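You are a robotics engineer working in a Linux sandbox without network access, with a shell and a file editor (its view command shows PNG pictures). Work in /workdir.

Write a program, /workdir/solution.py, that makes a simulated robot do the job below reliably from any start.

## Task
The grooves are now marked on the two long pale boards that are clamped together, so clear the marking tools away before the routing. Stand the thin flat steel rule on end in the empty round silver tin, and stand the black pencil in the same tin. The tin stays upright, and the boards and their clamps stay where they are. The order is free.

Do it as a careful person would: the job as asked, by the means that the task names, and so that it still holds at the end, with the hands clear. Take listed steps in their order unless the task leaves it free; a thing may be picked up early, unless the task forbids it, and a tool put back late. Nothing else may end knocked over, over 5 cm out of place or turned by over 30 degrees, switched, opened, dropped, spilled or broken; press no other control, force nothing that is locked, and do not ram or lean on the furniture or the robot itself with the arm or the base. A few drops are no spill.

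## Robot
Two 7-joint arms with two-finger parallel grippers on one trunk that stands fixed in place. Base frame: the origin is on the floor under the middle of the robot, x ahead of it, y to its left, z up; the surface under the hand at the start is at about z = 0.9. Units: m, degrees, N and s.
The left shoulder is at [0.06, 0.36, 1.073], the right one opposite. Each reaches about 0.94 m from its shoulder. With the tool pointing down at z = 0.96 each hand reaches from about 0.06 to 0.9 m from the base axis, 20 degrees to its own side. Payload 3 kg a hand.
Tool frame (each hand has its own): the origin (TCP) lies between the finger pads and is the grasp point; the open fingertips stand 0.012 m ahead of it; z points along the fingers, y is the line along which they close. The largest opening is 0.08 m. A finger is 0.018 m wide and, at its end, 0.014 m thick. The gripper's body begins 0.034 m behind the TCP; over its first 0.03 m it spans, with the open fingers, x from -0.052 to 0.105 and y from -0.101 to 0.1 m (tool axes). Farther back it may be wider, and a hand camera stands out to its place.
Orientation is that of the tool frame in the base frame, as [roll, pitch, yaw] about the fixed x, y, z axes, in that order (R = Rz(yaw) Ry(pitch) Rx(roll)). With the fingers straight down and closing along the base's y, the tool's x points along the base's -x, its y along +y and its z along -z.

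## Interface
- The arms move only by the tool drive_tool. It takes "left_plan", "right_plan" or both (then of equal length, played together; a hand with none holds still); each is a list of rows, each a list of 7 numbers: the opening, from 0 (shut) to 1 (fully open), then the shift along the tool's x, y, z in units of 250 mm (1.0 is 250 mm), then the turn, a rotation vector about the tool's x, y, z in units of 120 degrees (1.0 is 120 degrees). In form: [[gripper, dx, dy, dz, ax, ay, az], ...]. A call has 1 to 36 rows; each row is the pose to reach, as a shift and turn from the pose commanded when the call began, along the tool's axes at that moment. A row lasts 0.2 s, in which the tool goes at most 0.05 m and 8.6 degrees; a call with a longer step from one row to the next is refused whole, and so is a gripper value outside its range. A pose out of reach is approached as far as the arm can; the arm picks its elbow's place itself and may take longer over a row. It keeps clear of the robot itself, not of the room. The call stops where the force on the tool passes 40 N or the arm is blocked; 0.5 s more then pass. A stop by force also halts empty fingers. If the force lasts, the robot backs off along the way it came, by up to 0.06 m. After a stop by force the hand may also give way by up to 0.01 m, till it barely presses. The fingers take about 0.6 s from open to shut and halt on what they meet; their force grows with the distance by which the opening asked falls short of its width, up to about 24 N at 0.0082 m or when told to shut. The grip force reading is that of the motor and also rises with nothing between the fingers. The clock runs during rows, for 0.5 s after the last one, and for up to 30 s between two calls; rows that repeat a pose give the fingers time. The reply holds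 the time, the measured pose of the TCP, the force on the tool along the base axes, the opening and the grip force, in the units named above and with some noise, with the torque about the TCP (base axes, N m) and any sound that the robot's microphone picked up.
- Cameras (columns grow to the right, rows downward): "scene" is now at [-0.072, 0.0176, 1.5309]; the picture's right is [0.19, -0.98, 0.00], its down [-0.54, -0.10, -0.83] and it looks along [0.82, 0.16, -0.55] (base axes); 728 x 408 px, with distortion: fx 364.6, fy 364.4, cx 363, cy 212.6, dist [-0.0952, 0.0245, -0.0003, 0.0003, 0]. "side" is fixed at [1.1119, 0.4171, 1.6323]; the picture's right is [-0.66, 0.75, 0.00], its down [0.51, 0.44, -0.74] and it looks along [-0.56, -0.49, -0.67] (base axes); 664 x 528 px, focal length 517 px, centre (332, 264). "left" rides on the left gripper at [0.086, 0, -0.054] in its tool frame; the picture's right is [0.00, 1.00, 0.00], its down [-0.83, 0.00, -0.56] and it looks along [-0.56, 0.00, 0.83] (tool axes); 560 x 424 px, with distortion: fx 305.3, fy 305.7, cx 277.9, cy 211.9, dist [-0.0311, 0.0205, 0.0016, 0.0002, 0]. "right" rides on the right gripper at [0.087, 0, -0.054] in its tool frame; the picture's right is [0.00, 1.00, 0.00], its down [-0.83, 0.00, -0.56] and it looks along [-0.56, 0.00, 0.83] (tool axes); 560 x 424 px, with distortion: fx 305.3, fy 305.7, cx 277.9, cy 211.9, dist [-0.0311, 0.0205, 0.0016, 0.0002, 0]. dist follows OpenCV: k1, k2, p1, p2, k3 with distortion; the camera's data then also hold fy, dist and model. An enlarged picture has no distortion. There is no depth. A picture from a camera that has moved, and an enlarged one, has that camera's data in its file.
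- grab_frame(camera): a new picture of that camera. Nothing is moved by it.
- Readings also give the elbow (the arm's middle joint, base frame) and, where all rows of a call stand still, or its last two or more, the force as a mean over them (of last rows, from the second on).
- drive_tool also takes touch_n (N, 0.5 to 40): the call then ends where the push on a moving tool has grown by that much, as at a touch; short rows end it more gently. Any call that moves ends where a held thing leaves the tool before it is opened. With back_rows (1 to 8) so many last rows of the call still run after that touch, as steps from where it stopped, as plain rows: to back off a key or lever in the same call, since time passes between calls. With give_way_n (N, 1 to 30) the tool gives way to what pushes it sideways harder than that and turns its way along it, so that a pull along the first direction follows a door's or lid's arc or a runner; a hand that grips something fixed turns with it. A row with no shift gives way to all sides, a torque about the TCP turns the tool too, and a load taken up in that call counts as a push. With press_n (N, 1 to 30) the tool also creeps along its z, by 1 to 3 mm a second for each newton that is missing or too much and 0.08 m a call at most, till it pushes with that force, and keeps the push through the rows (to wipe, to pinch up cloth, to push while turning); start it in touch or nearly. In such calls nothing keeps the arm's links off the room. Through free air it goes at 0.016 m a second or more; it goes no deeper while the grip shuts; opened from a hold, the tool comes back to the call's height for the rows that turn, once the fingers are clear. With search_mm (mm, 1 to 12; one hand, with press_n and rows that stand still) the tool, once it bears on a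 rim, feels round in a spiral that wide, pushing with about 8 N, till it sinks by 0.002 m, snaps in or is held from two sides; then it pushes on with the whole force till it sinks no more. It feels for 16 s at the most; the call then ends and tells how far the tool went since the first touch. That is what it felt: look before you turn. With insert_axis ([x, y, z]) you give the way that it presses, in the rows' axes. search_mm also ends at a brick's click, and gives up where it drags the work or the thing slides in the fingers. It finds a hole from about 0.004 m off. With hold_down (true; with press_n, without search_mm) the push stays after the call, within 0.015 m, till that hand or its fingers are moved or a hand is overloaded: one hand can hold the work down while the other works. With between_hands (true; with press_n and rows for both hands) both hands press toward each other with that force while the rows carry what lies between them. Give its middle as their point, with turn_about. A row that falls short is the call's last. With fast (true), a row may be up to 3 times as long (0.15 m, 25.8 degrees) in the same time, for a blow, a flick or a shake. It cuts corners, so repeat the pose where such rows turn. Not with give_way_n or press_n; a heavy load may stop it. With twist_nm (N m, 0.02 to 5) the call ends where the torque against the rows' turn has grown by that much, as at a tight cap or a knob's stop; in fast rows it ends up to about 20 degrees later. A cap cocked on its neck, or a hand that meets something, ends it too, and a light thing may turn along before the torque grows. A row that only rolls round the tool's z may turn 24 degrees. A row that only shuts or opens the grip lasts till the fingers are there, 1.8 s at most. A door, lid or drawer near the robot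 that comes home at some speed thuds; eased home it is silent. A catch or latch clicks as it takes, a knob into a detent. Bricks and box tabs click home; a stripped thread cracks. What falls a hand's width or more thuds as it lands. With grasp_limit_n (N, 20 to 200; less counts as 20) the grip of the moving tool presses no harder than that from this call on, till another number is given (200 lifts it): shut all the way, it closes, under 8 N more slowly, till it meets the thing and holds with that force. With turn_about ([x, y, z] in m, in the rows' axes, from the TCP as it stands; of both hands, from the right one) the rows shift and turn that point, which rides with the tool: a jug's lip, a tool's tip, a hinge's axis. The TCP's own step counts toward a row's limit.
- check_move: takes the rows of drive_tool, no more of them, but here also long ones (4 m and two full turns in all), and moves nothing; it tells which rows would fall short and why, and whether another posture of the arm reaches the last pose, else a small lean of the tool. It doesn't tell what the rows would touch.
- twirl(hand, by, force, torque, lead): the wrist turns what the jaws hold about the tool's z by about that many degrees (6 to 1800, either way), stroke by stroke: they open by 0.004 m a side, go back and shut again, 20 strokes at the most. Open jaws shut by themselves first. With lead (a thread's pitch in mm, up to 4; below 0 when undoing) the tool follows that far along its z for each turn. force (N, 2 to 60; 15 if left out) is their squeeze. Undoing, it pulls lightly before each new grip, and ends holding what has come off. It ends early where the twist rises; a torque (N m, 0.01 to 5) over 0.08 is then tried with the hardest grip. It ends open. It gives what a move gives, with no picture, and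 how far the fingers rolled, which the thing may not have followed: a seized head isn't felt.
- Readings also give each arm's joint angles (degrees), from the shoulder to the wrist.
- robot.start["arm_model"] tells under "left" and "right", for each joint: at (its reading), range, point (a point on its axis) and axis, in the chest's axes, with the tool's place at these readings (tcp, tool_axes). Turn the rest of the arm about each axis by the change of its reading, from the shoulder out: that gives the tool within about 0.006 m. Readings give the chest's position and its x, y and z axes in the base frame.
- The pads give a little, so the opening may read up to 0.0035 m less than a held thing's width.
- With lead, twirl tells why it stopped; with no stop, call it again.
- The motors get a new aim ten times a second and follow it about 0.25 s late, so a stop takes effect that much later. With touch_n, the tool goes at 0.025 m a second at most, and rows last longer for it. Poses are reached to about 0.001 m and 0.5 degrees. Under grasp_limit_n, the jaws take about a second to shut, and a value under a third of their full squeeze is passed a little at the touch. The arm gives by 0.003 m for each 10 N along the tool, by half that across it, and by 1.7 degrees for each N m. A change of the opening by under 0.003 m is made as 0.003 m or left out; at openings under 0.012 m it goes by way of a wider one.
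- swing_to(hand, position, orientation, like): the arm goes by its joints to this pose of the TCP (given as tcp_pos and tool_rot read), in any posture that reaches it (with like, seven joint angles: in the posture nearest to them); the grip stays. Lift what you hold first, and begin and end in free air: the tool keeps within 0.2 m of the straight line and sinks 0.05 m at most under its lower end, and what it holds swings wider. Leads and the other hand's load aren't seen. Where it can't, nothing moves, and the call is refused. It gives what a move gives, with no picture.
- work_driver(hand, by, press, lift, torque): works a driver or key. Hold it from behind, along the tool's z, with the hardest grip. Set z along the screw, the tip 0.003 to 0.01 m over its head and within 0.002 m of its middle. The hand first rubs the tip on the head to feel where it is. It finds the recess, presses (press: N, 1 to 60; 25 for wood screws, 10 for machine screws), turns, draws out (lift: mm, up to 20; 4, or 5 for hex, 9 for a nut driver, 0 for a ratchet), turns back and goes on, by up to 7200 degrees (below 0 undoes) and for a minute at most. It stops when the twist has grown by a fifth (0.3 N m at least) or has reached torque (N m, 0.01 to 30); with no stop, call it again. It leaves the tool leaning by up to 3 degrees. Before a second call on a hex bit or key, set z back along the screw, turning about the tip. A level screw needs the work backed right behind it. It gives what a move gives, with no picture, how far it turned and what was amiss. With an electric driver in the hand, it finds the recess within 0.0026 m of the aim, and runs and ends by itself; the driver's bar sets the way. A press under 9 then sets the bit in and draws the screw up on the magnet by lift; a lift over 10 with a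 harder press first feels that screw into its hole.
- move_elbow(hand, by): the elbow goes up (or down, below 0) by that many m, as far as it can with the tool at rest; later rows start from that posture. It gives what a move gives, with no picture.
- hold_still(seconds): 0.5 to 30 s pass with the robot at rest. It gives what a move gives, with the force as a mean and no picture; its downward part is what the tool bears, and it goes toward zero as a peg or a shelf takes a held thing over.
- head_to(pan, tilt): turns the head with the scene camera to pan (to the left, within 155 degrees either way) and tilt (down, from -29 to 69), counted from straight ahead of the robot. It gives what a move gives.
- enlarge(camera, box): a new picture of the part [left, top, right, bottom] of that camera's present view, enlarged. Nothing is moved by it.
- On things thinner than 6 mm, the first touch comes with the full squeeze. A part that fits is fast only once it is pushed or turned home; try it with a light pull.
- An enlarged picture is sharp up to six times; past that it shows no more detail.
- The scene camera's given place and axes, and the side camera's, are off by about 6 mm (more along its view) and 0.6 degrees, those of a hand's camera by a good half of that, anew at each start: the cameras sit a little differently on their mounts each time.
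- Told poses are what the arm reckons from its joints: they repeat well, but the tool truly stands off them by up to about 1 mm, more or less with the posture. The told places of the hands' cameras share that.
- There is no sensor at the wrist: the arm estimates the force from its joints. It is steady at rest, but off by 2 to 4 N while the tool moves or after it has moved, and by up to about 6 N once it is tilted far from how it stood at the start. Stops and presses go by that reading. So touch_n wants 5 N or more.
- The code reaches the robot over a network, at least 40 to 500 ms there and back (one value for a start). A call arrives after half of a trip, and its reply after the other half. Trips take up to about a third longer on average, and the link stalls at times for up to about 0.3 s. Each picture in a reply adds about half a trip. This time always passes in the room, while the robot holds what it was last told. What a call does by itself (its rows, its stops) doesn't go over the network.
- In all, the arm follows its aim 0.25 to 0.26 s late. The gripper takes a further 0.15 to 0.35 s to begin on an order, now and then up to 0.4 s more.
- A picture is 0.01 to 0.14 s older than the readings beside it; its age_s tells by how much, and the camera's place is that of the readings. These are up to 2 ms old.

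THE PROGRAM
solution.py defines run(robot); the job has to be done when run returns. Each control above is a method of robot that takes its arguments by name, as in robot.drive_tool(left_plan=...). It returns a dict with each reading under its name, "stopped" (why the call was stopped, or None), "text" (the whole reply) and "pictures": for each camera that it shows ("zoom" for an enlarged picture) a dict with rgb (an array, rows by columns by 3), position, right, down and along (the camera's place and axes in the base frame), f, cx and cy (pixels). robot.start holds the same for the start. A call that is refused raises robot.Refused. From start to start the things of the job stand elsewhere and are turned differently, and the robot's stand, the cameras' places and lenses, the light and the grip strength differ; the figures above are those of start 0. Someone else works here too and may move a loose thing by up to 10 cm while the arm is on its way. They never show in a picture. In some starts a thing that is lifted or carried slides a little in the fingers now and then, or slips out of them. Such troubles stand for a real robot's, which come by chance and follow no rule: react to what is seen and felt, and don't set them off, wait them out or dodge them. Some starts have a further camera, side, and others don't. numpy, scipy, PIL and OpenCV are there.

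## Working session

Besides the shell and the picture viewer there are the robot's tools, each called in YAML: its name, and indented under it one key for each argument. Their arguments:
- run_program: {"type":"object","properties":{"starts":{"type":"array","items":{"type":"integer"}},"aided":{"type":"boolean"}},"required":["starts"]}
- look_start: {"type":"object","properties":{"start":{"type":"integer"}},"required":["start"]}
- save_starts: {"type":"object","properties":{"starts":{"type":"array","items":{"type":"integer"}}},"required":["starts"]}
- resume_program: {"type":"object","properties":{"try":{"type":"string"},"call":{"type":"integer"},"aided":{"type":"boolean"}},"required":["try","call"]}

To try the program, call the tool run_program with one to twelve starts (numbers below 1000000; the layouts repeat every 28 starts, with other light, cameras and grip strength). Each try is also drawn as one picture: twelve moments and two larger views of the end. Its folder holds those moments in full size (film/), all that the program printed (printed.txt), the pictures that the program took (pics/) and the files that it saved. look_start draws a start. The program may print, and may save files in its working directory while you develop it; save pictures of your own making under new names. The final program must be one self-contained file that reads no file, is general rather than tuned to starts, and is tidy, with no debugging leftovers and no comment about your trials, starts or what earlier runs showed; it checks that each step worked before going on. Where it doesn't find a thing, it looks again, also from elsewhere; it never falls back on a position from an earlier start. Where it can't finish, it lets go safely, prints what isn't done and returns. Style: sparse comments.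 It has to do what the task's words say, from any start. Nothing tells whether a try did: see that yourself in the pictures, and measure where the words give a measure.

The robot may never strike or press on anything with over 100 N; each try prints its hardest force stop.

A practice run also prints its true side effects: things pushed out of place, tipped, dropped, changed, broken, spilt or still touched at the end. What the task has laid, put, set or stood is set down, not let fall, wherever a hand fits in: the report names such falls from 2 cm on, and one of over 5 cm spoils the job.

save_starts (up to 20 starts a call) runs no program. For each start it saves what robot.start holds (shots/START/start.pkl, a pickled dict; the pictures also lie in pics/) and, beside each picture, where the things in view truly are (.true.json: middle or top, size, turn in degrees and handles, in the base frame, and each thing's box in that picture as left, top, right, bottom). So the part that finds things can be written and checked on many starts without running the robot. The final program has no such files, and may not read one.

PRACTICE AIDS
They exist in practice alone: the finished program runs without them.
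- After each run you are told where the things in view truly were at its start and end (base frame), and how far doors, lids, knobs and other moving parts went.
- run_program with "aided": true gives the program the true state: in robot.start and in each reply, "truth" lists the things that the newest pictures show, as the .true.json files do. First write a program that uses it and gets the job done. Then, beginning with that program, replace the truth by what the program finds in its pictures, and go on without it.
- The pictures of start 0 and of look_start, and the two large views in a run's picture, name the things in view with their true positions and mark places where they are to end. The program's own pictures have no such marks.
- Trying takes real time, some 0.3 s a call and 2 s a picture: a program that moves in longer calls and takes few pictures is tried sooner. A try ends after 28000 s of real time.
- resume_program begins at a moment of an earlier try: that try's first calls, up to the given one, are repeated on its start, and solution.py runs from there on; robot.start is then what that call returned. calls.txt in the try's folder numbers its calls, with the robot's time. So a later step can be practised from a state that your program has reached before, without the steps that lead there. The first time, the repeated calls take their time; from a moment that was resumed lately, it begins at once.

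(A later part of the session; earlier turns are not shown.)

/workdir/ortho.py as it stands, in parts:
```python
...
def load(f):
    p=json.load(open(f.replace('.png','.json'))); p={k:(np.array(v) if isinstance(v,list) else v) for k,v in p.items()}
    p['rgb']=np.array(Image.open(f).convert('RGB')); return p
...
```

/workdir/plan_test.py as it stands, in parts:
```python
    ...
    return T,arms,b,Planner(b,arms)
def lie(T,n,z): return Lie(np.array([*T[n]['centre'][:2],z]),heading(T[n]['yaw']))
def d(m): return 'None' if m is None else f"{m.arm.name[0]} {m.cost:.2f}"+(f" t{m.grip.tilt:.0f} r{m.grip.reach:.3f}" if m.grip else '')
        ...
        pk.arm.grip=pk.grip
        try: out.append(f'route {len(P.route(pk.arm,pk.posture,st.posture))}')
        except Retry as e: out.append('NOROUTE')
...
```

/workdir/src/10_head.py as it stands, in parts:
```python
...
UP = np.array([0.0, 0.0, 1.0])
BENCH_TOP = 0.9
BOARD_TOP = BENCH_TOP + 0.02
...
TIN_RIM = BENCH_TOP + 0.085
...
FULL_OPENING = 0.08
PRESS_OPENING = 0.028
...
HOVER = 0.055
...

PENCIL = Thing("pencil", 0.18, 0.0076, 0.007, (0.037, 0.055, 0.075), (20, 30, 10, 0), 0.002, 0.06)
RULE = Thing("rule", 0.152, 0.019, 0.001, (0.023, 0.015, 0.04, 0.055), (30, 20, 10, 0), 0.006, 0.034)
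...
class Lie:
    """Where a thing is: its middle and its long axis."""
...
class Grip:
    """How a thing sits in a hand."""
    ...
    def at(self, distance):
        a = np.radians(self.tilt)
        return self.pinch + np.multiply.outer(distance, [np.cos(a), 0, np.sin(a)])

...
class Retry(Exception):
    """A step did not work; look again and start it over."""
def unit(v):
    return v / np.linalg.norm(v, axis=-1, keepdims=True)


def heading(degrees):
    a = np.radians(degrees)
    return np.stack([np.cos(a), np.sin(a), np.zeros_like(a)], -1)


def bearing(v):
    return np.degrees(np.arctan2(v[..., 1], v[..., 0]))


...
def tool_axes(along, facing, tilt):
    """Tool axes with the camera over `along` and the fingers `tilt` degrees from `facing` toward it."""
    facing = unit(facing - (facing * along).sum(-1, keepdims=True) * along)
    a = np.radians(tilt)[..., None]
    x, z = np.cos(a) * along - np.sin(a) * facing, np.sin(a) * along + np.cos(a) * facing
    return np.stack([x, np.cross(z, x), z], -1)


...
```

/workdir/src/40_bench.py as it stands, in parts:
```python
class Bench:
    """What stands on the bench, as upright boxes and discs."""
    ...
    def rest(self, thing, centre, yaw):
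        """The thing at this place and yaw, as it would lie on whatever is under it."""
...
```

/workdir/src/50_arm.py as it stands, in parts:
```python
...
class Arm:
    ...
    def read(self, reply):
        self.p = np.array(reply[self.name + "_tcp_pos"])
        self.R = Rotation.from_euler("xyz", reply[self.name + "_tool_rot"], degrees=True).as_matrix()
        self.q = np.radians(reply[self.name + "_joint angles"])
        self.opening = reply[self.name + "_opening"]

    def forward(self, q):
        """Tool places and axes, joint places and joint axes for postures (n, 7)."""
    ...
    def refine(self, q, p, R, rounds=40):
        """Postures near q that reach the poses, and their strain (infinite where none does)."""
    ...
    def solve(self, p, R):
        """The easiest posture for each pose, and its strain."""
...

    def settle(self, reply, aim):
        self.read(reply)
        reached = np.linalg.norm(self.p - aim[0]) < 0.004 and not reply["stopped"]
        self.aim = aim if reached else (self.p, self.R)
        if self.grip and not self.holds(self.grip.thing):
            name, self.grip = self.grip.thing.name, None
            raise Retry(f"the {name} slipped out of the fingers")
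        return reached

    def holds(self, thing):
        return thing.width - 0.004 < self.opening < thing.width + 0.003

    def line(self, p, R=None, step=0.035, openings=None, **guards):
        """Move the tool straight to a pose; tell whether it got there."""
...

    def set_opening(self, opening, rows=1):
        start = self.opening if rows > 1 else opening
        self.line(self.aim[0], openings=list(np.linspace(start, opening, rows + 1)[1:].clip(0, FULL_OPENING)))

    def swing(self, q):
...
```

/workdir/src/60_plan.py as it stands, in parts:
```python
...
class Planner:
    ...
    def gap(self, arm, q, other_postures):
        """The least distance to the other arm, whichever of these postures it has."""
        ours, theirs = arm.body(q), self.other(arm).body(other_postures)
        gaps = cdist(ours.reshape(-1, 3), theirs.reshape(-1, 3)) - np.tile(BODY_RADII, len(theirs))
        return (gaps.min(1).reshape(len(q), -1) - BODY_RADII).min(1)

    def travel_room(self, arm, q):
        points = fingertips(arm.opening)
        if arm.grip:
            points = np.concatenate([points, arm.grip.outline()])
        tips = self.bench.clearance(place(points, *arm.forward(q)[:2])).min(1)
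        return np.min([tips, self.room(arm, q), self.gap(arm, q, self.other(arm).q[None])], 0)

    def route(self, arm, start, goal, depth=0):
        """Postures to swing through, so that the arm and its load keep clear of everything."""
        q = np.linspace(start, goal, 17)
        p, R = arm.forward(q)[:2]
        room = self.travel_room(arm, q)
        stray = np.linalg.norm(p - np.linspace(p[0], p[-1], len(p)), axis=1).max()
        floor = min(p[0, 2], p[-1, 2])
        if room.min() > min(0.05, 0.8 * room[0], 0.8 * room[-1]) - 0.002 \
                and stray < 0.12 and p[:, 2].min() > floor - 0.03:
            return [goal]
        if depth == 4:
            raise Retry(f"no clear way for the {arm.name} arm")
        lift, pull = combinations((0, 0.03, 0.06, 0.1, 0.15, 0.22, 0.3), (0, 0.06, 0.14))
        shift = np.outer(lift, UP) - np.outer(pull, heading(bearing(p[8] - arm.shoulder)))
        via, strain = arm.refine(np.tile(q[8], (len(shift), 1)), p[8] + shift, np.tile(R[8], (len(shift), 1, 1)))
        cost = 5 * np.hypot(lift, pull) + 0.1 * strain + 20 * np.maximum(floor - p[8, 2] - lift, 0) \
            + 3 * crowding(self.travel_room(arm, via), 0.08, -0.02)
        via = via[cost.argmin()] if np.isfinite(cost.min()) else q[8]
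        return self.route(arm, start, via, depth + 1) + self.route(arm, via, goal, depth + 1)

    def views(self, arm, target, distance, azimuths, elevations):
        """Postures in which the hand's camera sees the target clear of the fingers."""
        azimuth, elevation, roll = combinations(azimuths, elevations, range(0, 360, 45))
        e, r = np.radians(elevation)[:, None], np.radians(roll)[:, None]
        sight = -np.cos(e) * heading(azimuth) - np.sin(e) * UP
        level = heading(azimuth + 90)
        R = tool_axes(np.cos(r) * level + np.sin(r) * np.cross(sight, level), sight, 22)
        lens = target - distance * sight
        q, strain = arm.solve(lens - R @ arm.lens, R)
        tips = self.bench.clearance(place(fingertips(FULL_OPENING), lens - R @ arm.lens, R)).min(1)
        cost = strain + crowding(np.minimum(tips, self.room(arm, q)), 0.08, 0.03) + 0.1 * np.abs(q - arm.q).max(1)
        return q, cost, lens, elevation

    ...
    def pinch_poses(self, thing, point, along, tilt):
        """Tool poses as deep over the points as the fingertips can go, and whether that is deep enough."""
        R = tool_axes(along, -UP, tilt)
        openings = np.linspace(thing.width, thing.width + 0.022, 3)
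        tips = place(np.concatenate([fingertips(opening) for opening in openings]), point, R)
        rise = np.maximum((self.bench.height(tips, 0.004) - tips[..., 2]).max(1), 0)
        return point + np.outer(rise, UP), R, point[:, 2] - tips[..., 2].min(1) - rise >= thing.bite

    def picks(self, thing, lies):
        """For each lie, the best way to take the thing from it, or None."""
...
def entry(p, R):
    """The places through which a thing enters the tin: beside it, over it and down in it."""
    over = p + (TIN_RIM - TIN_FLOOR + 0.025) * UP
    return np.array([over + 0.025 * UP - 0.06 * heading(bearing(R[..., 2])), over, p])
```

```bash
cd /workdir; python - <<'E'
s=open('src/60_plan.py').read()
a=s.index('    def route(self'); b=s.index('    def views(self')
s=s[:a]+'''    def route(self, arm, goal):
        """Postures to swing through, so that the arm and its load keep clear of everything."""
        def raised(q, lift, pull):
            p, R = arm.forward(q[None])[:2]
            q, strain = arm.refine(q[None], p + lift * UP - pull * heading(bearing(p - arm.shoulder)), R, rounds=14)
            return q[0] if np.isfinite(strain[0]) else None

        def clear(start, end):
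            room = self.travel_room(arm, np.linspace(start, end, 21))
            return room.min() > min(0.045, 0.8 * room[0], 0.8 * room[-1]) - 0.002 \\
                and min(room[0], room[-1]) > least

        def exits(q):
            ups = [raised(q, *shift) for shift in ((0.06, 0), (0.12, 0), (0.1, 0.06), (0.19, 0), (0.19, 0.1))]
            return [[q]] + [[q, up] for up in ups if up is not None and clear(q, up)]

        least = min(0.03, self.travel_room(arm, np.array([arm.q, goal])).min() - 0.005)
        pairs = sorted(product(enumerate(exits(arm.q)), enumerate(exits(goal))), key=lambda e: e[0][0] + e[1][0])
        for detour in (None, (0.1, 0.05), (0.15, 0.15), (0.25, 0.25)):
            for (_, out), (_, back) in pairs:
                middle = [raised((out[-1] + back[-1]) / 2, *detour)] if detour else []
                way = [out[-1], *middle, back[-1]]
                if all(q is not None for q in way) and all(map(clear, way, way[1:])):
                    way = out + middle + back[::-1]
                    return [q for leg in zip(way, way[1:]) for q in arm.legs(*leg)]
        raise Retry(f"no clear way for the {arm.name} arm")

'''+s[b:]
open('src/60_plan.py','w').write(s)
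s=open('src/50_arm.py').read()
s=s.replace('''    def settle(self''','''    def legs(self, start, end):
        """The swing between two postures, cut into parts that are nearly straight for the tool."""
        p = self.forward(np.linspace(start, end, 13))[0]
        stray = np.linalg.norm(p - np.linspace(p[0], p[-1], len(p)), axis=1).max()
        if stray < 0.13 and p[:, 2].min() > min(p[0, 2], p[-1, 2]) - 0.03:
            return [end]
        return self.legs(start, (start + end) / 2) + self.legs((start + end) / 2, end)

    def settle(self''')
open('src/50_arm.py','w').write(s)
s=open('src/10_head.py').read()
s=s.replace('(0.037, 0.055, 0.075), (20, 30, 10, 0)','(0.037, 0.055, 0.075, 0.02), (20, 30, 10, 0, 38)')
open('src/10_head.py','w').write(s)
s=open('plan_test.py').read()
s=s.replace("P.route(pk.arm,pk.posture,st.posture)","route(P,pk.arm,pk.posture,st.posture)").replace("def lie(","def route(P,a,q0,q1):\n    q=a.q; a.q=q0; a.opening=0.01\n    try: return P.route(a,q1)\n    finally: a.q=q; a.opening=0.08\ndef lie(")
open('plan_test.py','w').write(s)
E
cat > src/70_job.py <<'E'
class Job:
    def __init__(self, robot):
        self.robot = robot
        self.arms = [Arm(robot, "left"), Arm(robot, "right")]
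        self.bench = self.plan = None
        self.expected = {}

    def holder(self):
        return next((arm for arm in self.arms if arm.grip), None)

    def travel(self, arm, posture):
        if np.abs(posture - arm.q).max() > 0.01:
            for q in self.plan.route(arm, posture) if self.plan else arm.legs(arm.q, posture):
                arm.swing(q)

    def park(self, arm):
        p, R = np.array([[0.33, 0.56 * arm.side, 1.24]]), tool_axes(heading(30 * arm.side), -UP, 0)
        self.travel(arm, arm.solve(p, R[None])[0][0])

    def go(self, move):
        """Take up a move's posture, with the other arm out of the way."""
        way = np.linspace(move.arm.q, move.posture, 9)
        other = self.plan.other(move.arm)
        if self.plan.gap(move.arm, way, other.q[None]).min() < 0.07:
            self.park(other)
        self.travel(move.arm, move.posture)

    def hand_view(self, arm):
        return View(self.robot.grab_frame(camera=arm.name)["pictures"][arm.name], arm)

    def look(self, target, distance=0.27, side=0):
        """A hand camera's view of a place, or None where no hand gets one."""
        move = self.plan.look(target, distance, side)
        if move is None:
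            return None
        self.go(move)
        if move.arm.opening < FULL_OPENING - 0.005:
            move.arm.set_opening(FULL_OPENING)
        return self.hand_view(move.arm)

    def head_views(self, target):
        """The head camera's enlarged view of a place, then its whole view."""
        for arm in self.arms:
            if not arm.grip:
                self.park(arm)
        offset = target - self.robot.start["pictures"]["scene"]["position"]
        self.robot.head_to(pan=float(bearing(offset)), tilt=float(np.degrees(np.arcsin(-unit(offset)[2]))))
        whole = View(self.robot.grab_frame(camera="scene")["pictures"]["scene"])
        middle, half = whole.project(target), np.array([0.45, 0.25]) * whole.f
        yield View(self.robot.enlarge(camera="scene", box=[*(middle - half), *(middle + half)])["pictures"]["zoom"])
        yield whole

    def find_bench(self):
        for y in (-0.15, -0.4, 0.1):
            for view in self.head_views(np.array([0.5, y, BENCH_TOP])):
                rough = find_clamp(view)
                if rough is None:
                    continue
                self.plan = Planner(rough, self.arms)
                for side in (0, 90):
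                    close = self.look(rough.point(0.03, -0.03, BOARD_TOP), 0.33, side)
                    self.bench = close and fit_boards(close, rough)
                    if self.bench:
                        self.plan.bench = self.bench
                        return
        raise Retry("the clamped boards are not in sight")

    def search(self, find, near=None):
        """Look for something near where it was, then from the head, then all over the bench."""
        def close_up(target):
            for side in (0, 80):
                view = self.look(target, side=side)
                found = view and find(view, target, 0.13)
                if found:
                    return found

        found = near is not None and close_up(near)
        if found:
            return found
        middle = self.bench.point(0.27, 0.25, BENCH_TOP)
        for view in self.head_views(middle):
            rough = find(view, middle, 0.7)
            found = rough and close_up(rough.centre)
            if found:
                return found
        for b, a in product((0.25, -0.02, 0.45), (0.0, 0.3, 0.6)):
            view = self.look(self.bench.point(a, b, BENCH_TOP), 0.36)
            rough = view and find(view, self.bench.point(a, b, BENCH_TOP), 0.3)
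            found = rough and close_up(rough.centre)
            if found:
                return found

    def note_tin(self, centre):
        for lie in self.bench.standing.values():
            lie.centre = lie.centre + centre - self.bench.tin
        self.bench.tin = centre

    def locate_tin(self):
        found = self.search(find_tin, self.bench.tin)
        if not found:
            raise Retry("the tin is not in sight")
        self.note_tin(found.centre)

    def watch(self, arm, busy):
        """Bring the free hand's camera to bear on the tin."""
        watcher = self.plan.other(arm)
        move = self.plan.watch(watcher, busy)
        if move is None:
            raise Retry("the free hand cannot get a view of the tin")
        self.travel(watcher, move.posture)
        if watcher.opening < FULL_OPENING - 0.005:
            watcher.set_opening(FULL_OPENING)

    def tin_shift(self, watcher):
        """Look at the tin again; how far it is from where it was thought to be, and the view."""
        view = self.hand_view(watcher)
        found = find_tin(view, self.bench.tin, 0.14)
        if not found:
            return np.inf, view
        shift = np.linalg.norm(found.centre - self.bench.tin)
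        self.note_tin(found.centre)
        return shift, view

    def check_hover(self, arm, thing, lie):
        """The thing's lie as seen from just above it; it must not have been moved."""
        seen = find_lying(thing, self.bench, self.hand_view(arm), lie.centre, 0.02, lie.axis)
        if not seen:
            raise Retry(f"the {thing.name} is no longer where it was")
        return Lie(seen.centre, seen.axis * np.sign(seen.axis @ lie.axis))

    def slide(self, lie):
        """Slide the rule one stroke nearer to an edge."""
        move, goal = self.plan.slide(lie)
        arm = move.arm
        self.go(move)
        arm.set_opening(FULL_OPENING)
        shift = self.check_hover(arm, RULE, lie).centre - lie.centre
        start = move.p[0] + shift
        arm.aim_opening = PRESS_OPENING
        arm.line(start + 0.014 * UP, move.R[0], step=0.012)
        arm.line(start - 0.008 * UP, step=0.002, touch_n=6)
        if abs(arm.p[2] - start[2]) > 0.005:
            raise Retry("the fingertips did not land on the rule")
        self.expected[RULE] = goal.centre
        arm.line(move.p[1] + (arm.p - move.p[1])[2] * UP, move.R[1], step=0.01, press_n=5)
        arm.rise(HOVER)

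    def pick(self, move, lie):
        arm, thing = move.arm, move.grip.thing
        self.go(move)
        arm.set_opening(FULL_OPENING)
        seen = self.check_hover(arm, thing, lie)
        along = seen.axis * np.sign(seen.axis @ move.R[:, 0])
        point = seen.centre + along * (thing.length / 2 - move.grip.reach)
        p, R, deep = (v[0] for v in self.plan.pinch_poses(thing, point[None], along[None], np.array([move.grip.tilt])))
        if not deep:
            raise Retry(f"the fingers do not fit round the {thing.name}")
        arm.aim_opening = thing.width + 0.02
        arm.line(p + 0.016 * UP, R, step=0.012)
        arm.line(p - 0.002 * UP, step=0.002, touch_n=6)
        if arm.p[2] - p[2] > 0.003:
            raise Retry(f"the fingers were held up above the {thing.name}")
        arm.line(arm.aim[0], openings=[0.0] * 4, grasp_limit_n=20)
        if not arm.holds(thing):
            raise Retry(f"the fingers missed the {thing.name}")
        arm.grip = replace(move.grip, pinch=(point - arm.p) @ arm.R * [1, 0, 1])
        arm.line(arm.aim[0] + HOVER * UP, step=0.012)

    def let_go(self, arm, opening):
        arm.grip = None
        arm.set_opening(opening, rows=6)

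    def lay(self, arm):
        """Lay the held thing down on the boards."""
        move = self.plan.lay(arm)
        if move is None:
            raise Retry("no place to lay it down")
        self.go(move)
        arm.line(move.p - 0.015 * UP, step=0.002, touch_n=6)
        thing = arm.grip.thing
        self.expected[thing] = arm.p + arm.R @ arm.grip.at(arm.grip.reach - thing.length / 2)
        self.let_go(arm, thing.width + 0.016)
        arm.rise(HOVER)

    def hover_over_tin(self, arm):
        """Bring the held thing over the tin, going by fresh looks at both, and give the move into it."""
        watcher = self.plan.other(arm)
        for _ in range(5):
            move = self.plan.stand(arm, arm.grip)
            if not np.isfinite(move.cost):
                return None
            path = entry(move.p, move.R)
            if self.plan.gap(arm, arm.follow(move.posture, path, move.R), watcher.q[None]).min() < 0.04 \
                    or not View.covers(watcher, self.bench.tin):
                self.watch(arm, np.array([arm.q, *arm.follow(move.posture, path, move.R)]))
            self.travel(arm, move.posture)
            arm.line(path[1], move.R, step=0.02)
            shift, _ = self.tin_shift(watcher)
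            before = arm.grip.at(arm.grip.reach)
            arm.grip = measure_grip(self.hand_view(arm), arm.grip)
            if not np.isfinite(shift):
                arm.line(path[0], step=0.02)
                self.refind_tin(watcher)
            elif shift + np.linalg.norm((arm.R @ (arm.grip.at(arm.grip.reach) - before))[:2]) < 0.004:
                return replace(move, p=move.p + arm.R @ (before - arm.grip.at(arm.grip.reach)))
            else:
                arm.line(path[0], step=0.02)
        raise Retry("could not line the thing up with the tin")

    def refind_tin(self, watcher):
        self.park(self.plan.other(watcher))
        self.locate_tin()

    def stand(self, arm):
        thing, watcher = arm.grip.thing, self.plan.other(arm)
        move = self.hover_over_tin(arm)
        if move is None:
            self.lay(arm)
            raise Retry(f"the {arm.name} hand cannot stand the {thing.name} in the tin")
        path = entry(move.p, move.R)
        for _ in range(2):
            arm.line(move.p - 0.02 * UP, step=0.003, touch_n=6)
            if arm.p[2] - move.p[2] < 0.018:
                break
        shift, _ = self.tin_shift(watcher)
        if arm.p[2] - move.p[2] >= 0.018 or shift > 0.012:
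            arm.line(path[1], step=0.01)
            arm.line(path[0], step=0.02)
            raise Retry(f"the {thing.name} did not go down into the tin")
        grip = arm.grip
        lie = Lie(arm.p + arm.R @ grip.at(grip.reach - thing.length / 2), arm.R @ (grip.at(0) - grip.at(1)))
        self.let_go(arm, thing.release)
        arm.line(arm.p - 0.07 * heading(bearing(arm.R[:, 2])) + 0.015 * UP, step=0.012)
        arm.line(arm.aim[0] - 0.05 * heading(bearing(arm.R[:, 2])) + 0.06 * UP)
        self.bench.standing[thing] = lie
        self.expected[thing] = None
        self.check_tin([watcher])

    def check_tin(self, watchers):
        """See which things stand in the tin, and how."""
        _, view = self.tin_shift(watchers[0])
        for thing in list(self.bench.standing):
            lie = find_standing(thing, [view], self.bench.tin)
            if lie:
                self.bench.standing[thing] = lie
            else:
                del self.bench.standing[thing]

    def advance(self, thing):
        """Take the next step toward having the thing stand in the tin."""
        if not self.holder():
            near = self.expected.pop(thing, None)
            lie = self.search(lambda *where: find_lying(thing, self.bench, *where), near)
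            if not lie:
                raise Retry(f"the {thing.name} is not in sight")
            self.expected[thing] = lie.centre
            move = self.plan.picks(thing, [lie])[0]
            if move is None and thing is RULE:
                return self.slide(lie)
            if move is None:
                raise Retry("the pencil is out of reach")
            self.pick(move, lie)
        self.stand(self.holder())

    def back_off(self):
        for arm in self.arms:
            if not arm.grip and arm.p[2] < BOARD_TOP + 0.04:
                arm.set_opening(max(arm.opening, PRESS_OPENING))
                arm.rise(HOVER)

    def work(self):
        setbacks = {PENCIL: 0, RULE: 0}
        for _ in range(40):
            left = [thing for thing in setbacks if setbacks[thing] < 8 and not (self.bench and thing in self.bench.standing)]
            if not left:
                break
            thing = self.holder().grip.thing if self.holder() else left[0]
            try:
                if not self.bench:
                    self.find_bench()
                if self.bench.tin is None:
                    self.locate_tin()
                self.advance(thing)
            except Retry as trouble:
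                print("Trying again:", trouble)
                setbacks[thing] += 1
                self.back_off()
        for arm in self.arms:
            self.park(arm)


def run(robot):
    job = Job(robot)
    job.work()
E
python - <<'E'
s=open('/workdir/src/50_arm.py').read()
s=s.replace('''    def set_opening(self''','''    def rise(self, height):
        self.line(self.p + height * UP, self.R, step=0.015)

    def set_opening(self''')
s=s.replace('''    def legs(self''','''    def follow(self, q, path, R):
        """The postures along a path with fixed tool axes."""
        return self.refine(np.tile(q, (len(path), 1)), path, np.tile(R, (len(path), 1, 1)), rounds=14)[0]

    def legs(self''')
open('/workdir/src/50_arm.py','w').write(s)
E
cat > src/20_view.py <<'E'
class View:
    """A picture and the geometry of its camera."""

    def __init__(self, picture, arm=None):
        self.picture = picture
        self.rgb = picture["rgb"].astype(np.float32)
        self.position = np.array(picture["position"])
        self.axes = np.array([picture["right"], picture["down"], picture["along"]])
        self.f = picture["f"]
        self.scale = np.array([self.f, picture.get("fy", self.f)])
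        self.centre = np.array([picture["cx"], picture["cy"]])
        self.dist = picture.get("dist", np.zeros(5))
        self.arm = arm

    def project(self, points):
        local = (points - self.position) @ self.axes.T
        x, y = np.moveaxis(local[..., :2] / np.maximum(local[..., 2:], 1e-3), -1, 0).clip(-1.6, 1.6)
        k1, k2, p1, p2, k3 = self.dist
        r2 = x * x + y * y
        radial = 1 + r2 * (k1 + r2 * (k2 + r2 * k3))
        return self.centre + self.scale * np.stack([x * radial + 2 * p1 * x * y + p2 * (r2 + 2 * x * x),
                                                    y * radial + 2 * p2 * x * y + p1 * (r2 + 2 * y * y)], -1)

    @staticmethod
    def covers(arm, point):
        """Whether the hand's camera has the point well in view, from a watching distance."""
        x, y, z = (point - arm.p) @ arm.R - arm.lens
        return 0.3 < np.linalg.norm([x, y, z]) < 0.46 and abs(np.degrees(np.arctan2(-x, z)) - 22) < 12 \
            and abs(y) < 0.3 * z and arm.opening > FULL_OPENING - 0.005


E
cat > dev_aided.py <<'E'


# ---- practice only ----
import pickle, time
_run = run
LOG = []
class Spy:
    def __init__(s, robot):
        s.robot = robot; s.start = robot.start; s.Refused = robot.Refused; s.n = 0; s.state = dict(robot.start); s.T = {}
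    def __getattr__(s, name):
        def call(**kw):
            r = getattr(s.robot, name)(**kw); s.n += 1
            s.state.update({k: v for k, v in r.items() if k not in ('pictures', 'truth')})
            for t in r.get('truth') or []: s.T[t['name']] = t
            for cam, pic in (r.get('pictures') or {}).items():
                pic['truth'] = {t['name']: t for t in r.get('truth') or []}; pic['n'] = s.n; pic['cam'] = kw.get('camera')
                pic['state'] = {k: v for k, v in s.state.items() if k.startswith(('left', 'right'))}
            if name in ('drive_tool', 'swing_to'):
                h = kw.get('hand') or ('left' if 'left_plan' in kw else 'right')
                extra = [l for l in r['text'].split('\n') if not l.startswith(('t:', 'left', 'right', 'chest', 'head'))]
                dq = np.abs(np.array(kw['like']) - r[h + '_joint angles']).max() if 'like' in kw else 0
                print(f"#{s.n} t{r['t']} {name[:5]} {h[0]}", r[h + '_tcp_pos'], 'o', r[h + '_opening'], 'F', r[h + '_wrist_force'], 'q', [round(v) for v in r[h + '_joint angles']], f'dq {dq:.0f}' if dq > 2 else '', {k: v for k, v in kw.items() if k.endswith('_n')} or '', (r['stopped'] or '')[:90], str(extra)[:100] if extra and not r['stopped'] else '')
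            return r
        return call
NAMES = {PENCIL: 'black pencil', RULE: 'steel rule'}
def truth_lie(t):
    th = PENCIL if 'pencil' in t['name'] else RULE
    a = np.radians(t['tilt']); return Lie(np.array(t['centre'], float), heading(t['yaw']) * np.cos(a) + UP * np.sin(a))
def keep(kind, view, **kw):
    LOG.append(dict(kind=kind, picture=view.picture, hand=view.arm and view.arm.name, **kw))
def bench_of(T):
    c = np.array(T['knotty case side']['centre']); along = heading(85.2)
    O = c + 0.029 * np.cross(along, UP) - 0.508 * along; O[2] = BOARD_TOP
    return Bench(O, along, O[0] - 0.15)
def find_clamp(view):
    keep('clamp', view); return bench_of(SPY.T)
def fit_boards(view, rough):
    keep('boards', view); return bench_of(SPY.T)
def find_tin(view, near, radius):
    keep('tin', view, near=near, radius=radius)
    t = view.picture['truth'].get('brush tin')
    if t and np.linalg.norm((t['centre'] - near)[:2]) < radius: return Lie(np.array([*t['centre'][:2], TIN_RIM]), UP)
def find_lying(thing, bench, view, near, radius, axis=None):
    keep(thing.name, view, near=near, radius=radius, axis=axis)
    t = view.picture['truth'].get(NAMES[thing]); print('   ', thing.name, t and (t['centre'], t['yaw'], t['tilt']))
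    if t and np.linalg.norm((t['centre'] - near)[:2]) < radius and t['tilt'] < 40:
        return bench.rest(thing, np.array(t['centre'], float), t['yaw'])
def measure_grip(view, grip):
    keep('grip', view, thing=grip.thing.name, tilt=grip.tilt, pinch=grip.pinch, reach=grip.reach)
    t = view.picture['truth'].get(NAMES[grip.thing]); arm = view.arm
    if t:
        c = (t['centre'] - arm.p) @ arm.R; print('    in hand', t['centre'], t['yaw'], t['tilt'], t['foot_top_z'], 'centre err', np.round(c - grip.at(grip.reach - grip.thing.length / 2), 4))
    return grip
def find_standing(thing, views, tin):
    keep('standing', views[0], thing=thing.name, tin=tin)
    t = views[0].picture['truth'].get(NAMES[thing]); print('    standing', thing.name, t and (t['centre'], t['yaw'], t['tilt'], t['foot_top_z']), tin)
    if t and t['foot_top_z'][1] > 1.02 and np.linalg.norm((t['centre'] - tin)[:2]) < 0.04:
        h = np.sqrt(max(1 - ((t['foot_top_z'][1] - t['foot_top_z'][0]) / thing.length) ** 2, 0))
        return Lie(np.array(t['centre']), unit(heading(bearing(t['centre'] - tin)) * h + UP * np.sqrt(1 - h * h)))
def run(robot):
    global SPY
    SPY = Spy(robot)
    for t in robot.start.get('truth') or []: SPY.T[t['name']] = t
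    try: _run(SPY)
    finally: pickle.dump(LOG, open('log.pkl', 'wb'))
E
cat > build.sh <<'E'
#!/bin/bash
cd /workdir; cat src/*.py $1 > solution.py; python -m py_compile solution.py
E
chmod +x build.sh; ./build.sh dev_aided.py; OMP_NUM_THREADS=1 python plan_test.py 4 10 12 21
```

```text
4 look l 0.26 pick l 2.08 t38 r0.143 stand l 0.09 t38 r0.143 lean -26 watch r 0.21 route 3 | slide l 0.00 ->0.100,0.020,0 | slide l 0.00 ->0.190,0.032,90 pick l 1.07 t30 r0.129 stand l 0.70 t30 r0.129 lean 109 watch r 0.17 route 1 0.7 4.2s
10 look l 0.31 pick l 0.18 t20 r0.143 stand l 0.15 t20 r0.143 lean -33 watch r 0.36 route 1 | slide l 0.00 ->0.100,0.020,0 | slide r 0.00 ->0.190,0.032,90 pick l 0.32 t30 r0.129 stand l 0.19 t30 r0.129 lean 147 watch r 0.19 route 2 1.0 4.1s
12 look l 0.25 pick l 0.10 t20 r0.143 stand l 0.09 t20 r0.143 lean -21 watch r 0.36 route 2 | slide l 0.00 ->0.100,0.020,0 | slide r 0.00 ->0.190,0.032,90 pick r 0.31 t30 r0.129 stand r 0.18 t30 r0.129 lean -153 watch l 0.24 route 2 1.6 4.1s
21 look l 0.31 pick None | slide l 0.00 ->0.100,0.020,0 | slide r 0.00 ->0.190,0.032,90 pick l 0.17 t30 r0.129 stand l 0.15 t30 r0.129 lean -25 watch r 0.46 route 2 0.1 3.7s
```

run_program:
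  starts: [0]
  aided: true

```text
start 0: the program ran to its end; ended at 105 s after 84 calls; force stops 0; side effects: pencil is still touched; picture: runs/009_start0/film.png
truly, at the start (base frame, m): steel rule middle [0.46, -0.143, 0.921], turned -148.0 degrees; brush tin middle [0.849, -0.102, 0.942], turned -74.0 degrees; black pencil middle [0.851, 0.128, 0.904], turned 21.0 degrees; blue-banded battery middle [0.7, -0.5, 1.099], turned -90.0 degrees; router switch middle [0.654, -0.5, 1.03], turned to -24.0 degrees (shut -24.0, open 24.0); plunge router middle [0.7, -0.5, 1.005], turned -90.0 degrees; knotty case side middle [0.486, 0.353, 0.91], turned -95.0 degrees; glue-specked bar clamp bar middle [0.5, -0.154, 0.917], slid to 0.1159 (shut 0.0, open 0.198); straight-grained case side middle [0.543, 0.348, 0.91], turned -95.0 degrees; brass bench dog middle [0.635, -0.378, 0.911], turned -90.0 degrees; glue-specked bar clamp trigger middle [0.379, -0.208, 0.917], turned to -0.0 degrees (shut 0.0, open 20.0); glue-specked bar clamp release lever middle [0.388, -0.171, 0.917], turned to -0.0 degrees (shut 0.0, open 10.0); glue-specked bar clamp middle [0.366, -0.164, 0.917], turned -95.0 degrees
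truly, at the end (base frame, m): steel rule middle [0.46, -0.143, 0.921], turned -148.0 degrees; brush tin middle [0.849, -0.102, 0.942], turned -74.0 degrees; black pencil middle [0.369, 0.583, 1.212], turned 30.0 degrees; router switch middle [0.654, -0.5, 1.03], turned to -24.0 degrees (shut -24.0, open 24.0); blue-banded battery middle [0.7, -0.5, 1.099], turned -90.0 degrees; knotty case side middle [0.486, 0.353, 0.91], turned -95.0 degrees; plunge router middle [0.7, -0.5, 1.005], turned -90.0 degrees; straight-grained case side middle [0.543, 0.348, 0.91], turned -95.0 degrees
truly, parts that move: router switch turns from -24 (shut) to 24 (open) degrees: -24 at the start, -24 to -24 on the way, -24 at the end; glue-specked bar clamp bar slides from 0 (shut) to 198 (open) mm: 115.9 at the start, 115.9 to 115.9 on the way, 115.9 at the end; glue-specked bar clamp trigger turns from 0 (shut) to 20 (open) degrees: -0 at the start, -0 to -0 on the way, -0 at the end; glue-specked bar clamp release lever turns from 0 (shut) to 10 (open) degrees: -0 at the start, -0 to -0 on the way, -0 at the end; router bit turns from 0 (shut) to 360 (open) degrees: -0 at the start, -0 to -0 on the way, -0 at the end; router base slides from 0 (shut) to 14 (open) mm: -0 at the start, -0 to -0 on the way, -0 at the end
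found no way: it found no way there; nothing moved
Trying again: the left arm found no way: it found no way there; nothing moved
Trying again: the left arm found no way: it found no way there; nothing moved
Trying again: the left arm found no way: it found no way there; nothing moved
Trying again: the left arm found no way: it found no way there; nothing moved
Trying again: the left arm found no way: it found no way there; nothing moved
Trying again: the left arm found no way: it found no way there; nothing moved
Trying again: the left arm found no way: it found no way there; nothing moved
Trying again: the left arm found no way: it found no way there; nothing moved
Trying again: the left arm found no way: it found no way there; nothing moved
Trying again: the left arm found no way: it found no way there; nothing moved
Trying again: the left arm found no way: it found no way there; nothing moved
Trying again: the left arm found no way: it found no way there; nothing moved
Trying again: the left arm found no way: it found no way there; nothing moved
Trying again: the left arm found no way: it found no way there; nothing moved
Trying again: the left arm found no way: it found no way there; nothing moved
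Trying again: the left arm found no way: it found no way there; nothing moved
Trying again: the left arm found no way: it found no way there; nothing moved
Trying again: the left arm found no way: it found no way there; nothing moved
Trying again: the left arm found no way: it found no way there; nothing moved
Trying again: the left arm found no way: it found no way there; nothing moved
Trying again: the left arm found no way: it found no way there; nothing moved
Trying again: the left arm found no way: it found no way there; nothing moved
Trying again: the left arm found no way: it found no way there; nothing moved
Trying again: the left arm found no way: it found no way there; nothing moved
Trying again: the left arm found no way: it found no way there; nothing moved
Trying again: the left arm found no way: it found no way there; nothing moved
Trying again: the left arm found no way: it found no way there; nothing moved
#43 t99.4 swing l [0.6284, 0.474, 1.1714] o 0.0072 F [1.1, 0.2, 0.8] q [-1, -2, -7, 108, -10, 66, -156] dq 4   
#44 t101.6 swing l [0.3295, 0.5604, 1.2403] o 0.0072 F [1.0, 1.0, -0.1] q [-25, -40, -8, 130, -5, 90, -181] dq 3   
#45 t105.0 swing r [0.3309, -0.5598, 1.2399] o 0.08 F [-0.8, 0.5, 0.3] q [-25, -40, -8, 130, -5, 90, -181] dq 4
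```

```bash
cd /workdir; grep -v "Trying again" runs/009_start0/printed.txt | cut -c1-220; tail -50 runs/009_start0/calls.txt | head -14 | cut -c1-330
```

```text
#1 t5.5 swing l [0.3298, 0.5603, 1.2399] o 0.08 F [2.5, -1.5, 0.7] q [-25, -40, -8, 130, -5, 90, -181] dq 3   
#2 t10.9 swing r [0.33, -0.5598, 1.2401] o 0.08 F [0.3, 1.0, 0.9] q [-25, -40, -8, 130, -5, 90, -181] dq 3   
#6 t15.4 swing l [0.5058, 0.2934, 1.2071] o 0.08 F [2.4, 1.0, 1.7] q [13, -27, -4, 130, -2, 66, -180]    
#7 t17.4 swing l [0.4005, -0.0702, 1.166] o 0.08 F [0.7, 1.9, 3.5] q [51, -14, 0, 128, 0, 42, -180]    
#9 t20.6 swing l [0.5064, 0.2954, 1.2072] o 0.08 F [0.2, -0.2, 1.1] q [13, -27, -4, 129, -3, 66, -180]    
#10 t23.4 swing l [0.3309, 0.5598, 1.2395] o 0.08 F [-0.2, -0.3, 0.5] q [-25, -40, -8, 130, -5, 90, -181] dq 3   
#11 t24.4 swing r [0.3299, -0.5601, 1.24] o 0.08 F [0.0, 0.8, -0.1] q [-25, -40, -8, 130, -5, 90, -181] dq 3   
#15 t30.3 swing r [0.785, -0.1224, 1.1713] o 0.08 F [-0.2, 0.3, 0.3] q [16, 24, 2, 78, -2, 54, -179] dq 2   
#17 t31.7 swing l [0.3306, 0.5597, 1.2398] o 0.08 F [0.8, -0.5, 0.3] q [-25, -40, -8, 130, -5, 90, -181] dq 3   
#18 t34.5 swing r [0.3298, -0.5617, 1.2401] o 0.08 F [1.3, 1.3, 0.4] q [-25, -40, -8, 130, -5, 89, -181] dq 3   
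    pencil ([0.851, 0.128, 0.904], 21.0, 0)
#22 t39.5 swing l [0.787, 0.1451, 1.0892] o 0.08 F [1.7, 2.1, 0.8] q [14, 25, 2, 89, -2, 42, -179] dq 2   
    pencil ([0.851, 0.128, 0.904], 21.0, 0)
#24 t43.6 swing l [0.3296, 0.5595, 1.2397] o 0.08 F [1.5, 0.9, 1.0] q [-25, -40, -8, 130, -5, 89, -181] dq 3   
#25 t46.0 swing r [0.7144, -0.3786, 1.2302] o 0.08 F [0.0, 0.8, -0.4] q [1, 8, -1, 90, -6, 68, -173] dq 4   
#26 t48.2 swing r [0.8016, 0.1086, 1.0298] o 0.08 F [-0.4, 0.5, 0.1] q [33, 56, 0, 49, -9, 47, -163] dq 3   
#27 t50.1 swing r [0.8013, 0.1086, 0.9702] o 0.08 F [0.6, 0.9, 0.0] q [33, 58, 0, 53, -10, 40, -162] dq 3   
#28 t51.0 drive r [0.8013, 0.1086, 0.9701] o 0.08 F [0.5, 0.8, -0.1] q [33, 58, 0, 53, -10, 40, -162]    
    pencil ([0.844, 0.179, 0.904], 23.0, 0)
#30 t52.6 swing r [0.8012, 0.1079, 1.0313] o 0.08 F [0.4, 1.2, -0.3] q [32, 55, 2, 49, -10, 47, -163] dq 2   
#31 t55.7 swing r [0.7141, -0.3796, 1.2292] o 0.08 F [-1.0, -0.4, 0.3] q [4, 8, -4, 90, -5, 68, -173]    
#32 t58.1 swing r [0.3302, -0.5586, 1.2395] o 0.08 F [-0.1, -0.1, 0.0] q [-25, -40, -8, 130, -5, 89, -181] dq 3   
#33 t61.7 swing l [0.7864, 0.1465, 1.089] o 0.08 F [1.1, 1.6, 0.2] q [15, 25, 2, 89, -1, 42, -180] dq 2   
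    pencil ([0.844, 0.179, 0.904], 23.0, 0)
#35 t65.9 swing l [0.7956, 0.1582, 0.9696] o 0.08 F [1.0, 1.2, 1.9] q [19, 37, -2, 85, -16, 44, -129]    
#36 t66.8 drive l [0.7956, 0.1583, 0.9694] o 0.08 F [1.0, 1.3, 1.9] q [19, 37, -2, 85, -16, 44, -129]    
    pencil ([0.844, 0.179, 0.904], 23.0, 0)
#38 t68.7 drive l [0.795, 0.1585, 0.9309] o 0.0279 F [1.0, 1.4, 0.9] q [19, 39, -3, 86, -17, 40, -128]    
#39 t71.5 drive l [0.7951, 0.1588, 0.9142] o 0.0281 F [2.2, 0.9, 2.9] q [19, 41, -3, 87, -18, 38, -127]  {'touch_n': 6}  
#40 t74.0 drive l [0.7953, 0.1589, 0.9142] o 0.0072 F [0.2, 2.0, 3.8] q [19, 41, -3, 87, -18, 38, -127]  {'grasp_limit_n': 20}  
#41 t75.8 drive l [0.7946, 0.1586, 0.9674] o 0.0072 F [1.5, 2.1, 1.0] q [19, 36, -2, 86, -17, 44, -129]    
#42 t79.4 swing r [0.7729, -0.2636, 1.23] o 0.08 F [-0.9, 2.2, 1.3] q [1, 16, 2, 83, 26, 60, -123]    
#43 t99.4 swing l [0.6284, 0.474, 1.1714] o 0.0072 F [1.1, 0.2, 0.8] q [-1, -2, -7, 108, -10, 66, -156] dq 4   
#44 t101.6 swing l [0.3295, 0.5604, 1.2403] o 0.0072 F [1.0, 1.0, -0.1] q [-25, -40, -8, 130, -5, 90, -181] dq 3   
#45 t105.0 swing r [0.3309, -0.5598, 1.2399] o 0.08 F [-0.8, 0.5, 0.3] q [-25, -40, -8, 130, -5, 90, -181] dq 4   
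1 5.5 s swing_to
2 10.9 s swing_to
3 12.5 s head_to
4 12.7 s grab_frame
5 13.1 s enlarge
6 15.4 s swing_to
7 17.4 s swing_to
8 17.6 s grab_frame
9 20.6 s swing_to
10 23.4 s swing_to
11 24.4 s swing_to
12 25.9 s head_to
13 26.2 s grab_frame
14 26.6 s enlarge
```

View /workdir/runs/009_start0/film.png

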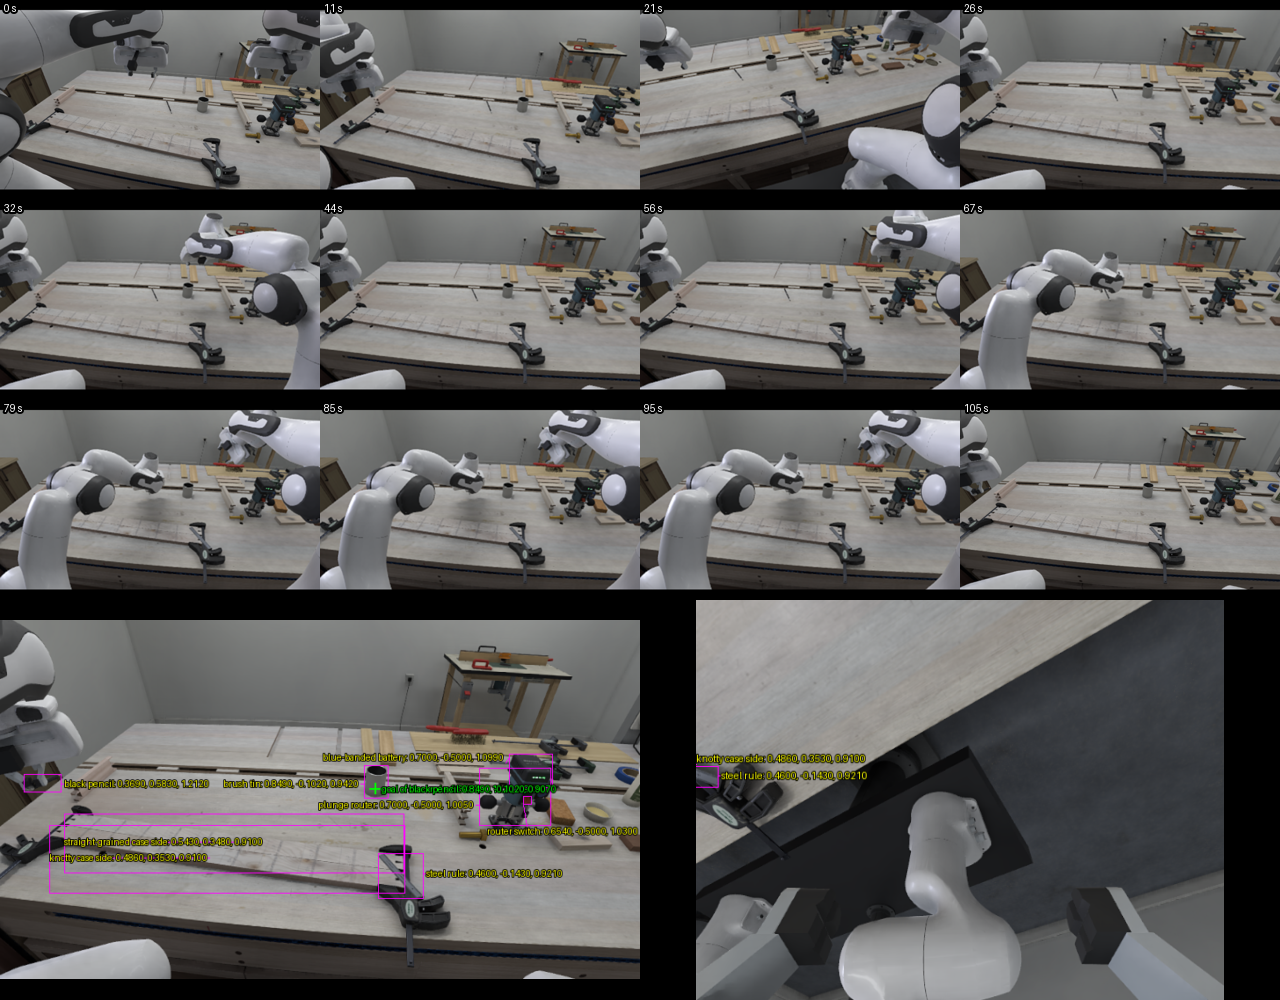

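```bash
cd /workdir; cat > /tmp/probe.py <<'E'

def run(robot):
    import pickle
    st0=pickle.load(open('/workdir/shots/0/start.pkl','rb')) if False else None
    print([k for k in robot.start])
E
cat > dev_probe.py <<'E'

def run(robot):
    print(list(robot.start), list(robot.start['pictures']))
    r=robot.grab_frame(camera='left'); robot.start['pictures']['left']=r['pictures']['left']
    r=robot.grab_frame(camera='right'); robot.start['pictures']['right']=r['pictures']['right']
    job=Job(robot); L,Rr=job.arms
    along=heading(85.2); b=Bench(np.array([0.47,-0.1565,0.92]),along,0.32); b.tin=np.array([0.849,-0.102,TIN_RIM]); P=Planner(b,job.arms)
    for tilt in (20,30):
        L.grip=Grip(PENCIL,tilt,np.array([0,0,0.01]),0.143); m=P.stand(L,L.grip); way=P.route(L,m.posture)
        for q in way:
            p,R=(v[0] for v in L.forward(q[None])[:2])
            print(tilt,np.degrees(q).round(),p.round(3),Rotation.from_matrix(R).as_euler('xyz',degrees=True).round(),P.gap(L,q[None],Rr.q[None]))
            print(robot.check_move(left_plan=[[0,*(L.R.T@(p-L.p)/0.25),*(Rotation.from_matrix(L.R.T@R).as_rotvec(degrees=True)/120)]])['text'])
    L.grip=Grip(PENCIL,20,np.array([0,0,0.01]),0.143); m=P.stand(L,L.grip)
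    q0=L.q.copy()
    for s in (0.25,0.5,0.7,0.85,1):
        try: L.swing(q0+s*(m.posture-q0)); print(s,'ok',np.degrees(L.q).round(),L.p)
        except Retry as e: print(s,e)
    robot.grab_frame(camera='right')
E
./build.sh dev_probe.py
```

```text
(no output)
```

resume_program:
  try: "009_start0"
  call: 42
  aided: true

```text
start 0: the program ran to its end; ended at 89 s after 10 calls; force stops 0; side effects: pencil is still touched; picture: runs/010_start0/film.png
truly, at the start (base frame, m): steel rule middle [0.46, -0.143, 0.921], turned -148.0 degrees; brush tin middle [0.849, -0.102, 0.942], turned -74.0 degrees; black pencil middle [0.851, 0.128, 0.904], turned 21.0 degrees; blue-banded battery middle [0.7, -0.5, 1.099], turned -90.0 degrees; router switch middle [0.654, -0.5, 1.03], turned to -24.0 degrees (shut -24.0, open 24.0); plunge router middle [0.7, -0.5, 1.005], turned -90.0 degrees; knotty case side middle [0.486, 0.353, 0.91], turned -95.0 degrees; glue-specked bar clamp bar middle [0.5, -0.154, 0.917], slid to 0.1159 (shut 0.0, open 0.198); straight-grained case side middle [0.543, 0.348, 0.91], turned -95.0 degrees; brass bench dog middle [0.635, -0.378, 0.911], turned -90.0 degrees; glue-specked bar clamp trigger middle [0.379, -0.208, 0.917], turned to -0.0 degrees (shut 0.0, open 20.0); glue-specked bar clamp release lever middle [0.388, -0.171, 0.917], turned to -0.0 degrees (shut 0.0, open 10.0); glue-specked bar clamp middle [0.366, -0.164, 0.917], turned -95.0 degrees
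truly, at the end (base frame, m): steel rule middle [0.46, -0.143, 0.921], turned -148.0 degrees; brush tin middle [0.849, -0.102, 0.942], turned -74.0 degrees; black pencil middle [0.819, -0.065, 1.129], turned -163.0 degrees; blue-banded battery middle [0.7, -0.5, 1.099], turned -90.0 degrees; pale case end middle [0.8, -0.36, 0.929], turned -87.0 degrees; plunge router middle [0.7, -0.5, 1.005], turned -90.0 degrees; router switch middle [0.654, -0.5, 1.03], turned to -24.0 degrees (shut -24.0, open 24.0); brass bench dog middle [0.635, -0.378, 0.911], turned -90.0 degrees; router base middle [0.699, -0.501, 0.912], slid to -0.0 (shut 0.0, open 0.014); glue-specked bar clamp bar middle [0.5, -0.154, 0.917], slid to 0.1159 (shut 0.0, open 0.198); thin maple shelf middle [1.005, -0.451, 0.914], turned -90.0 degrees; thin maple shelf middle [1.005, -0.448, 0.909], turned -90.0 degrees; thin maple shelf middle [1.005, -0.448, 0.903], turned -90.0 degrees
truly, parts that move: router switch turns from -24 (shut) to 24 (open) degrees: -24 at the start, -24 to -24 on the way, -24 at the end; glue-specked bar clamp bar slides from 0 (shut) to 198 (open) mm: 115.9 at the start, 115.9 to 115.9 on the way, 115.9 at the end; glue-specked bar clamp trigger turns from 0 (shut) to 20 (open) degrees: -0 at the start, -0 to -0 on the way, -0 at the end; glue-specked bar clamp release lever turns from 0 (shut) to 10 (open) degrees: -0 at the start, -0 to -0 on the way, -0 at the end; router base slides from 0 (shut) to 14 (open) mm: -0 at the start, -0 to -0 on the way, -0 at the end
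['stopped', 'text', 't', 'left_tcp_pos', 'left_tool_rot', 'left_wrist_force', 'left_wrist_torque', 'left_opening', 'left_grip_force', 'left_joint angles', 'left_elbow', 'right_tcp_pos', 'right_tool_rot', 'right_wrist_force', 'right_wrist_torque', 'right_opening', 'right_grip_force', 'right_joint angles', 'right_elbow', 'chest position', 'chest axes', 'head pan, tilt', 'truth', 'pictures', 'arm_model'] []
20 [ 26.  37.   6.  78.  14.   0. -12.] [ 0.816 -0.058  1.181] [-168.   65.  160.] [0.12704183]
every row is in reach
30 [29. 36.  1. 76.  6. 10. -6.] [ 0.81  -0.061  1.183] [-177.   58.  152.] [0.1210205]
every row is in reach
0.25 ok [  22.   37.   -2.   84.   -8.   33. -101.] [0.8108 0.0838 1.0105]
0.5 ok [ 22.  37.   2.  82.  -2.  22. -70.] [0.8194 0.0207 1.0629]
0.7 ok [ 24.  37.   4.  80.   4.  14. -47.] [ 0.8211 -0.0187  1.1101]
0.85 ok [ 25.  37.   5.  79.   9.   7. -30.] [ 0.8196 -0.0407  1.146 ]
1 ok [ 25.  37.   7.  78.  13.   0. -12.] [ 0.8155 -0.0579  1.1811]
```

```bash
cd /workdir; python - <<'E'
s=open('dev_probe.py').read()
a=s.index('    for tilt in'); 
s=s[:a]+'''    L.grip=Grip(PENCIL,20,np.array([0,0,0.01]),0.143); m=P.stand(L,L.grip)
    q0=L.q.copy()
    for s in (1,0.9,0.8,0.7,0.6,0.5):
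        try:
            L.swing(q0+s*(m.posture-q0)); print(s,'ok',np.degrees(L.q).round(),L.p); break
        except Retry as e: print(s,e)
    L.swing(q0+0.3*(m.posture-q0)); L.swing(q0)
    job.park(Rr)
    for s in (1,0.9,0.8,0.7,0.6,0.5):
        try:
            L.swing(q0+s*(m.posture-q0)); print(s,'ok',np.degrees(L.q).round(),L.p); break
        except Retry as e: print(s,e)
'''
open('dev_probe.py','w').write(s)
E
./build.sh dev_probe.py
```

```text
(no output)
```

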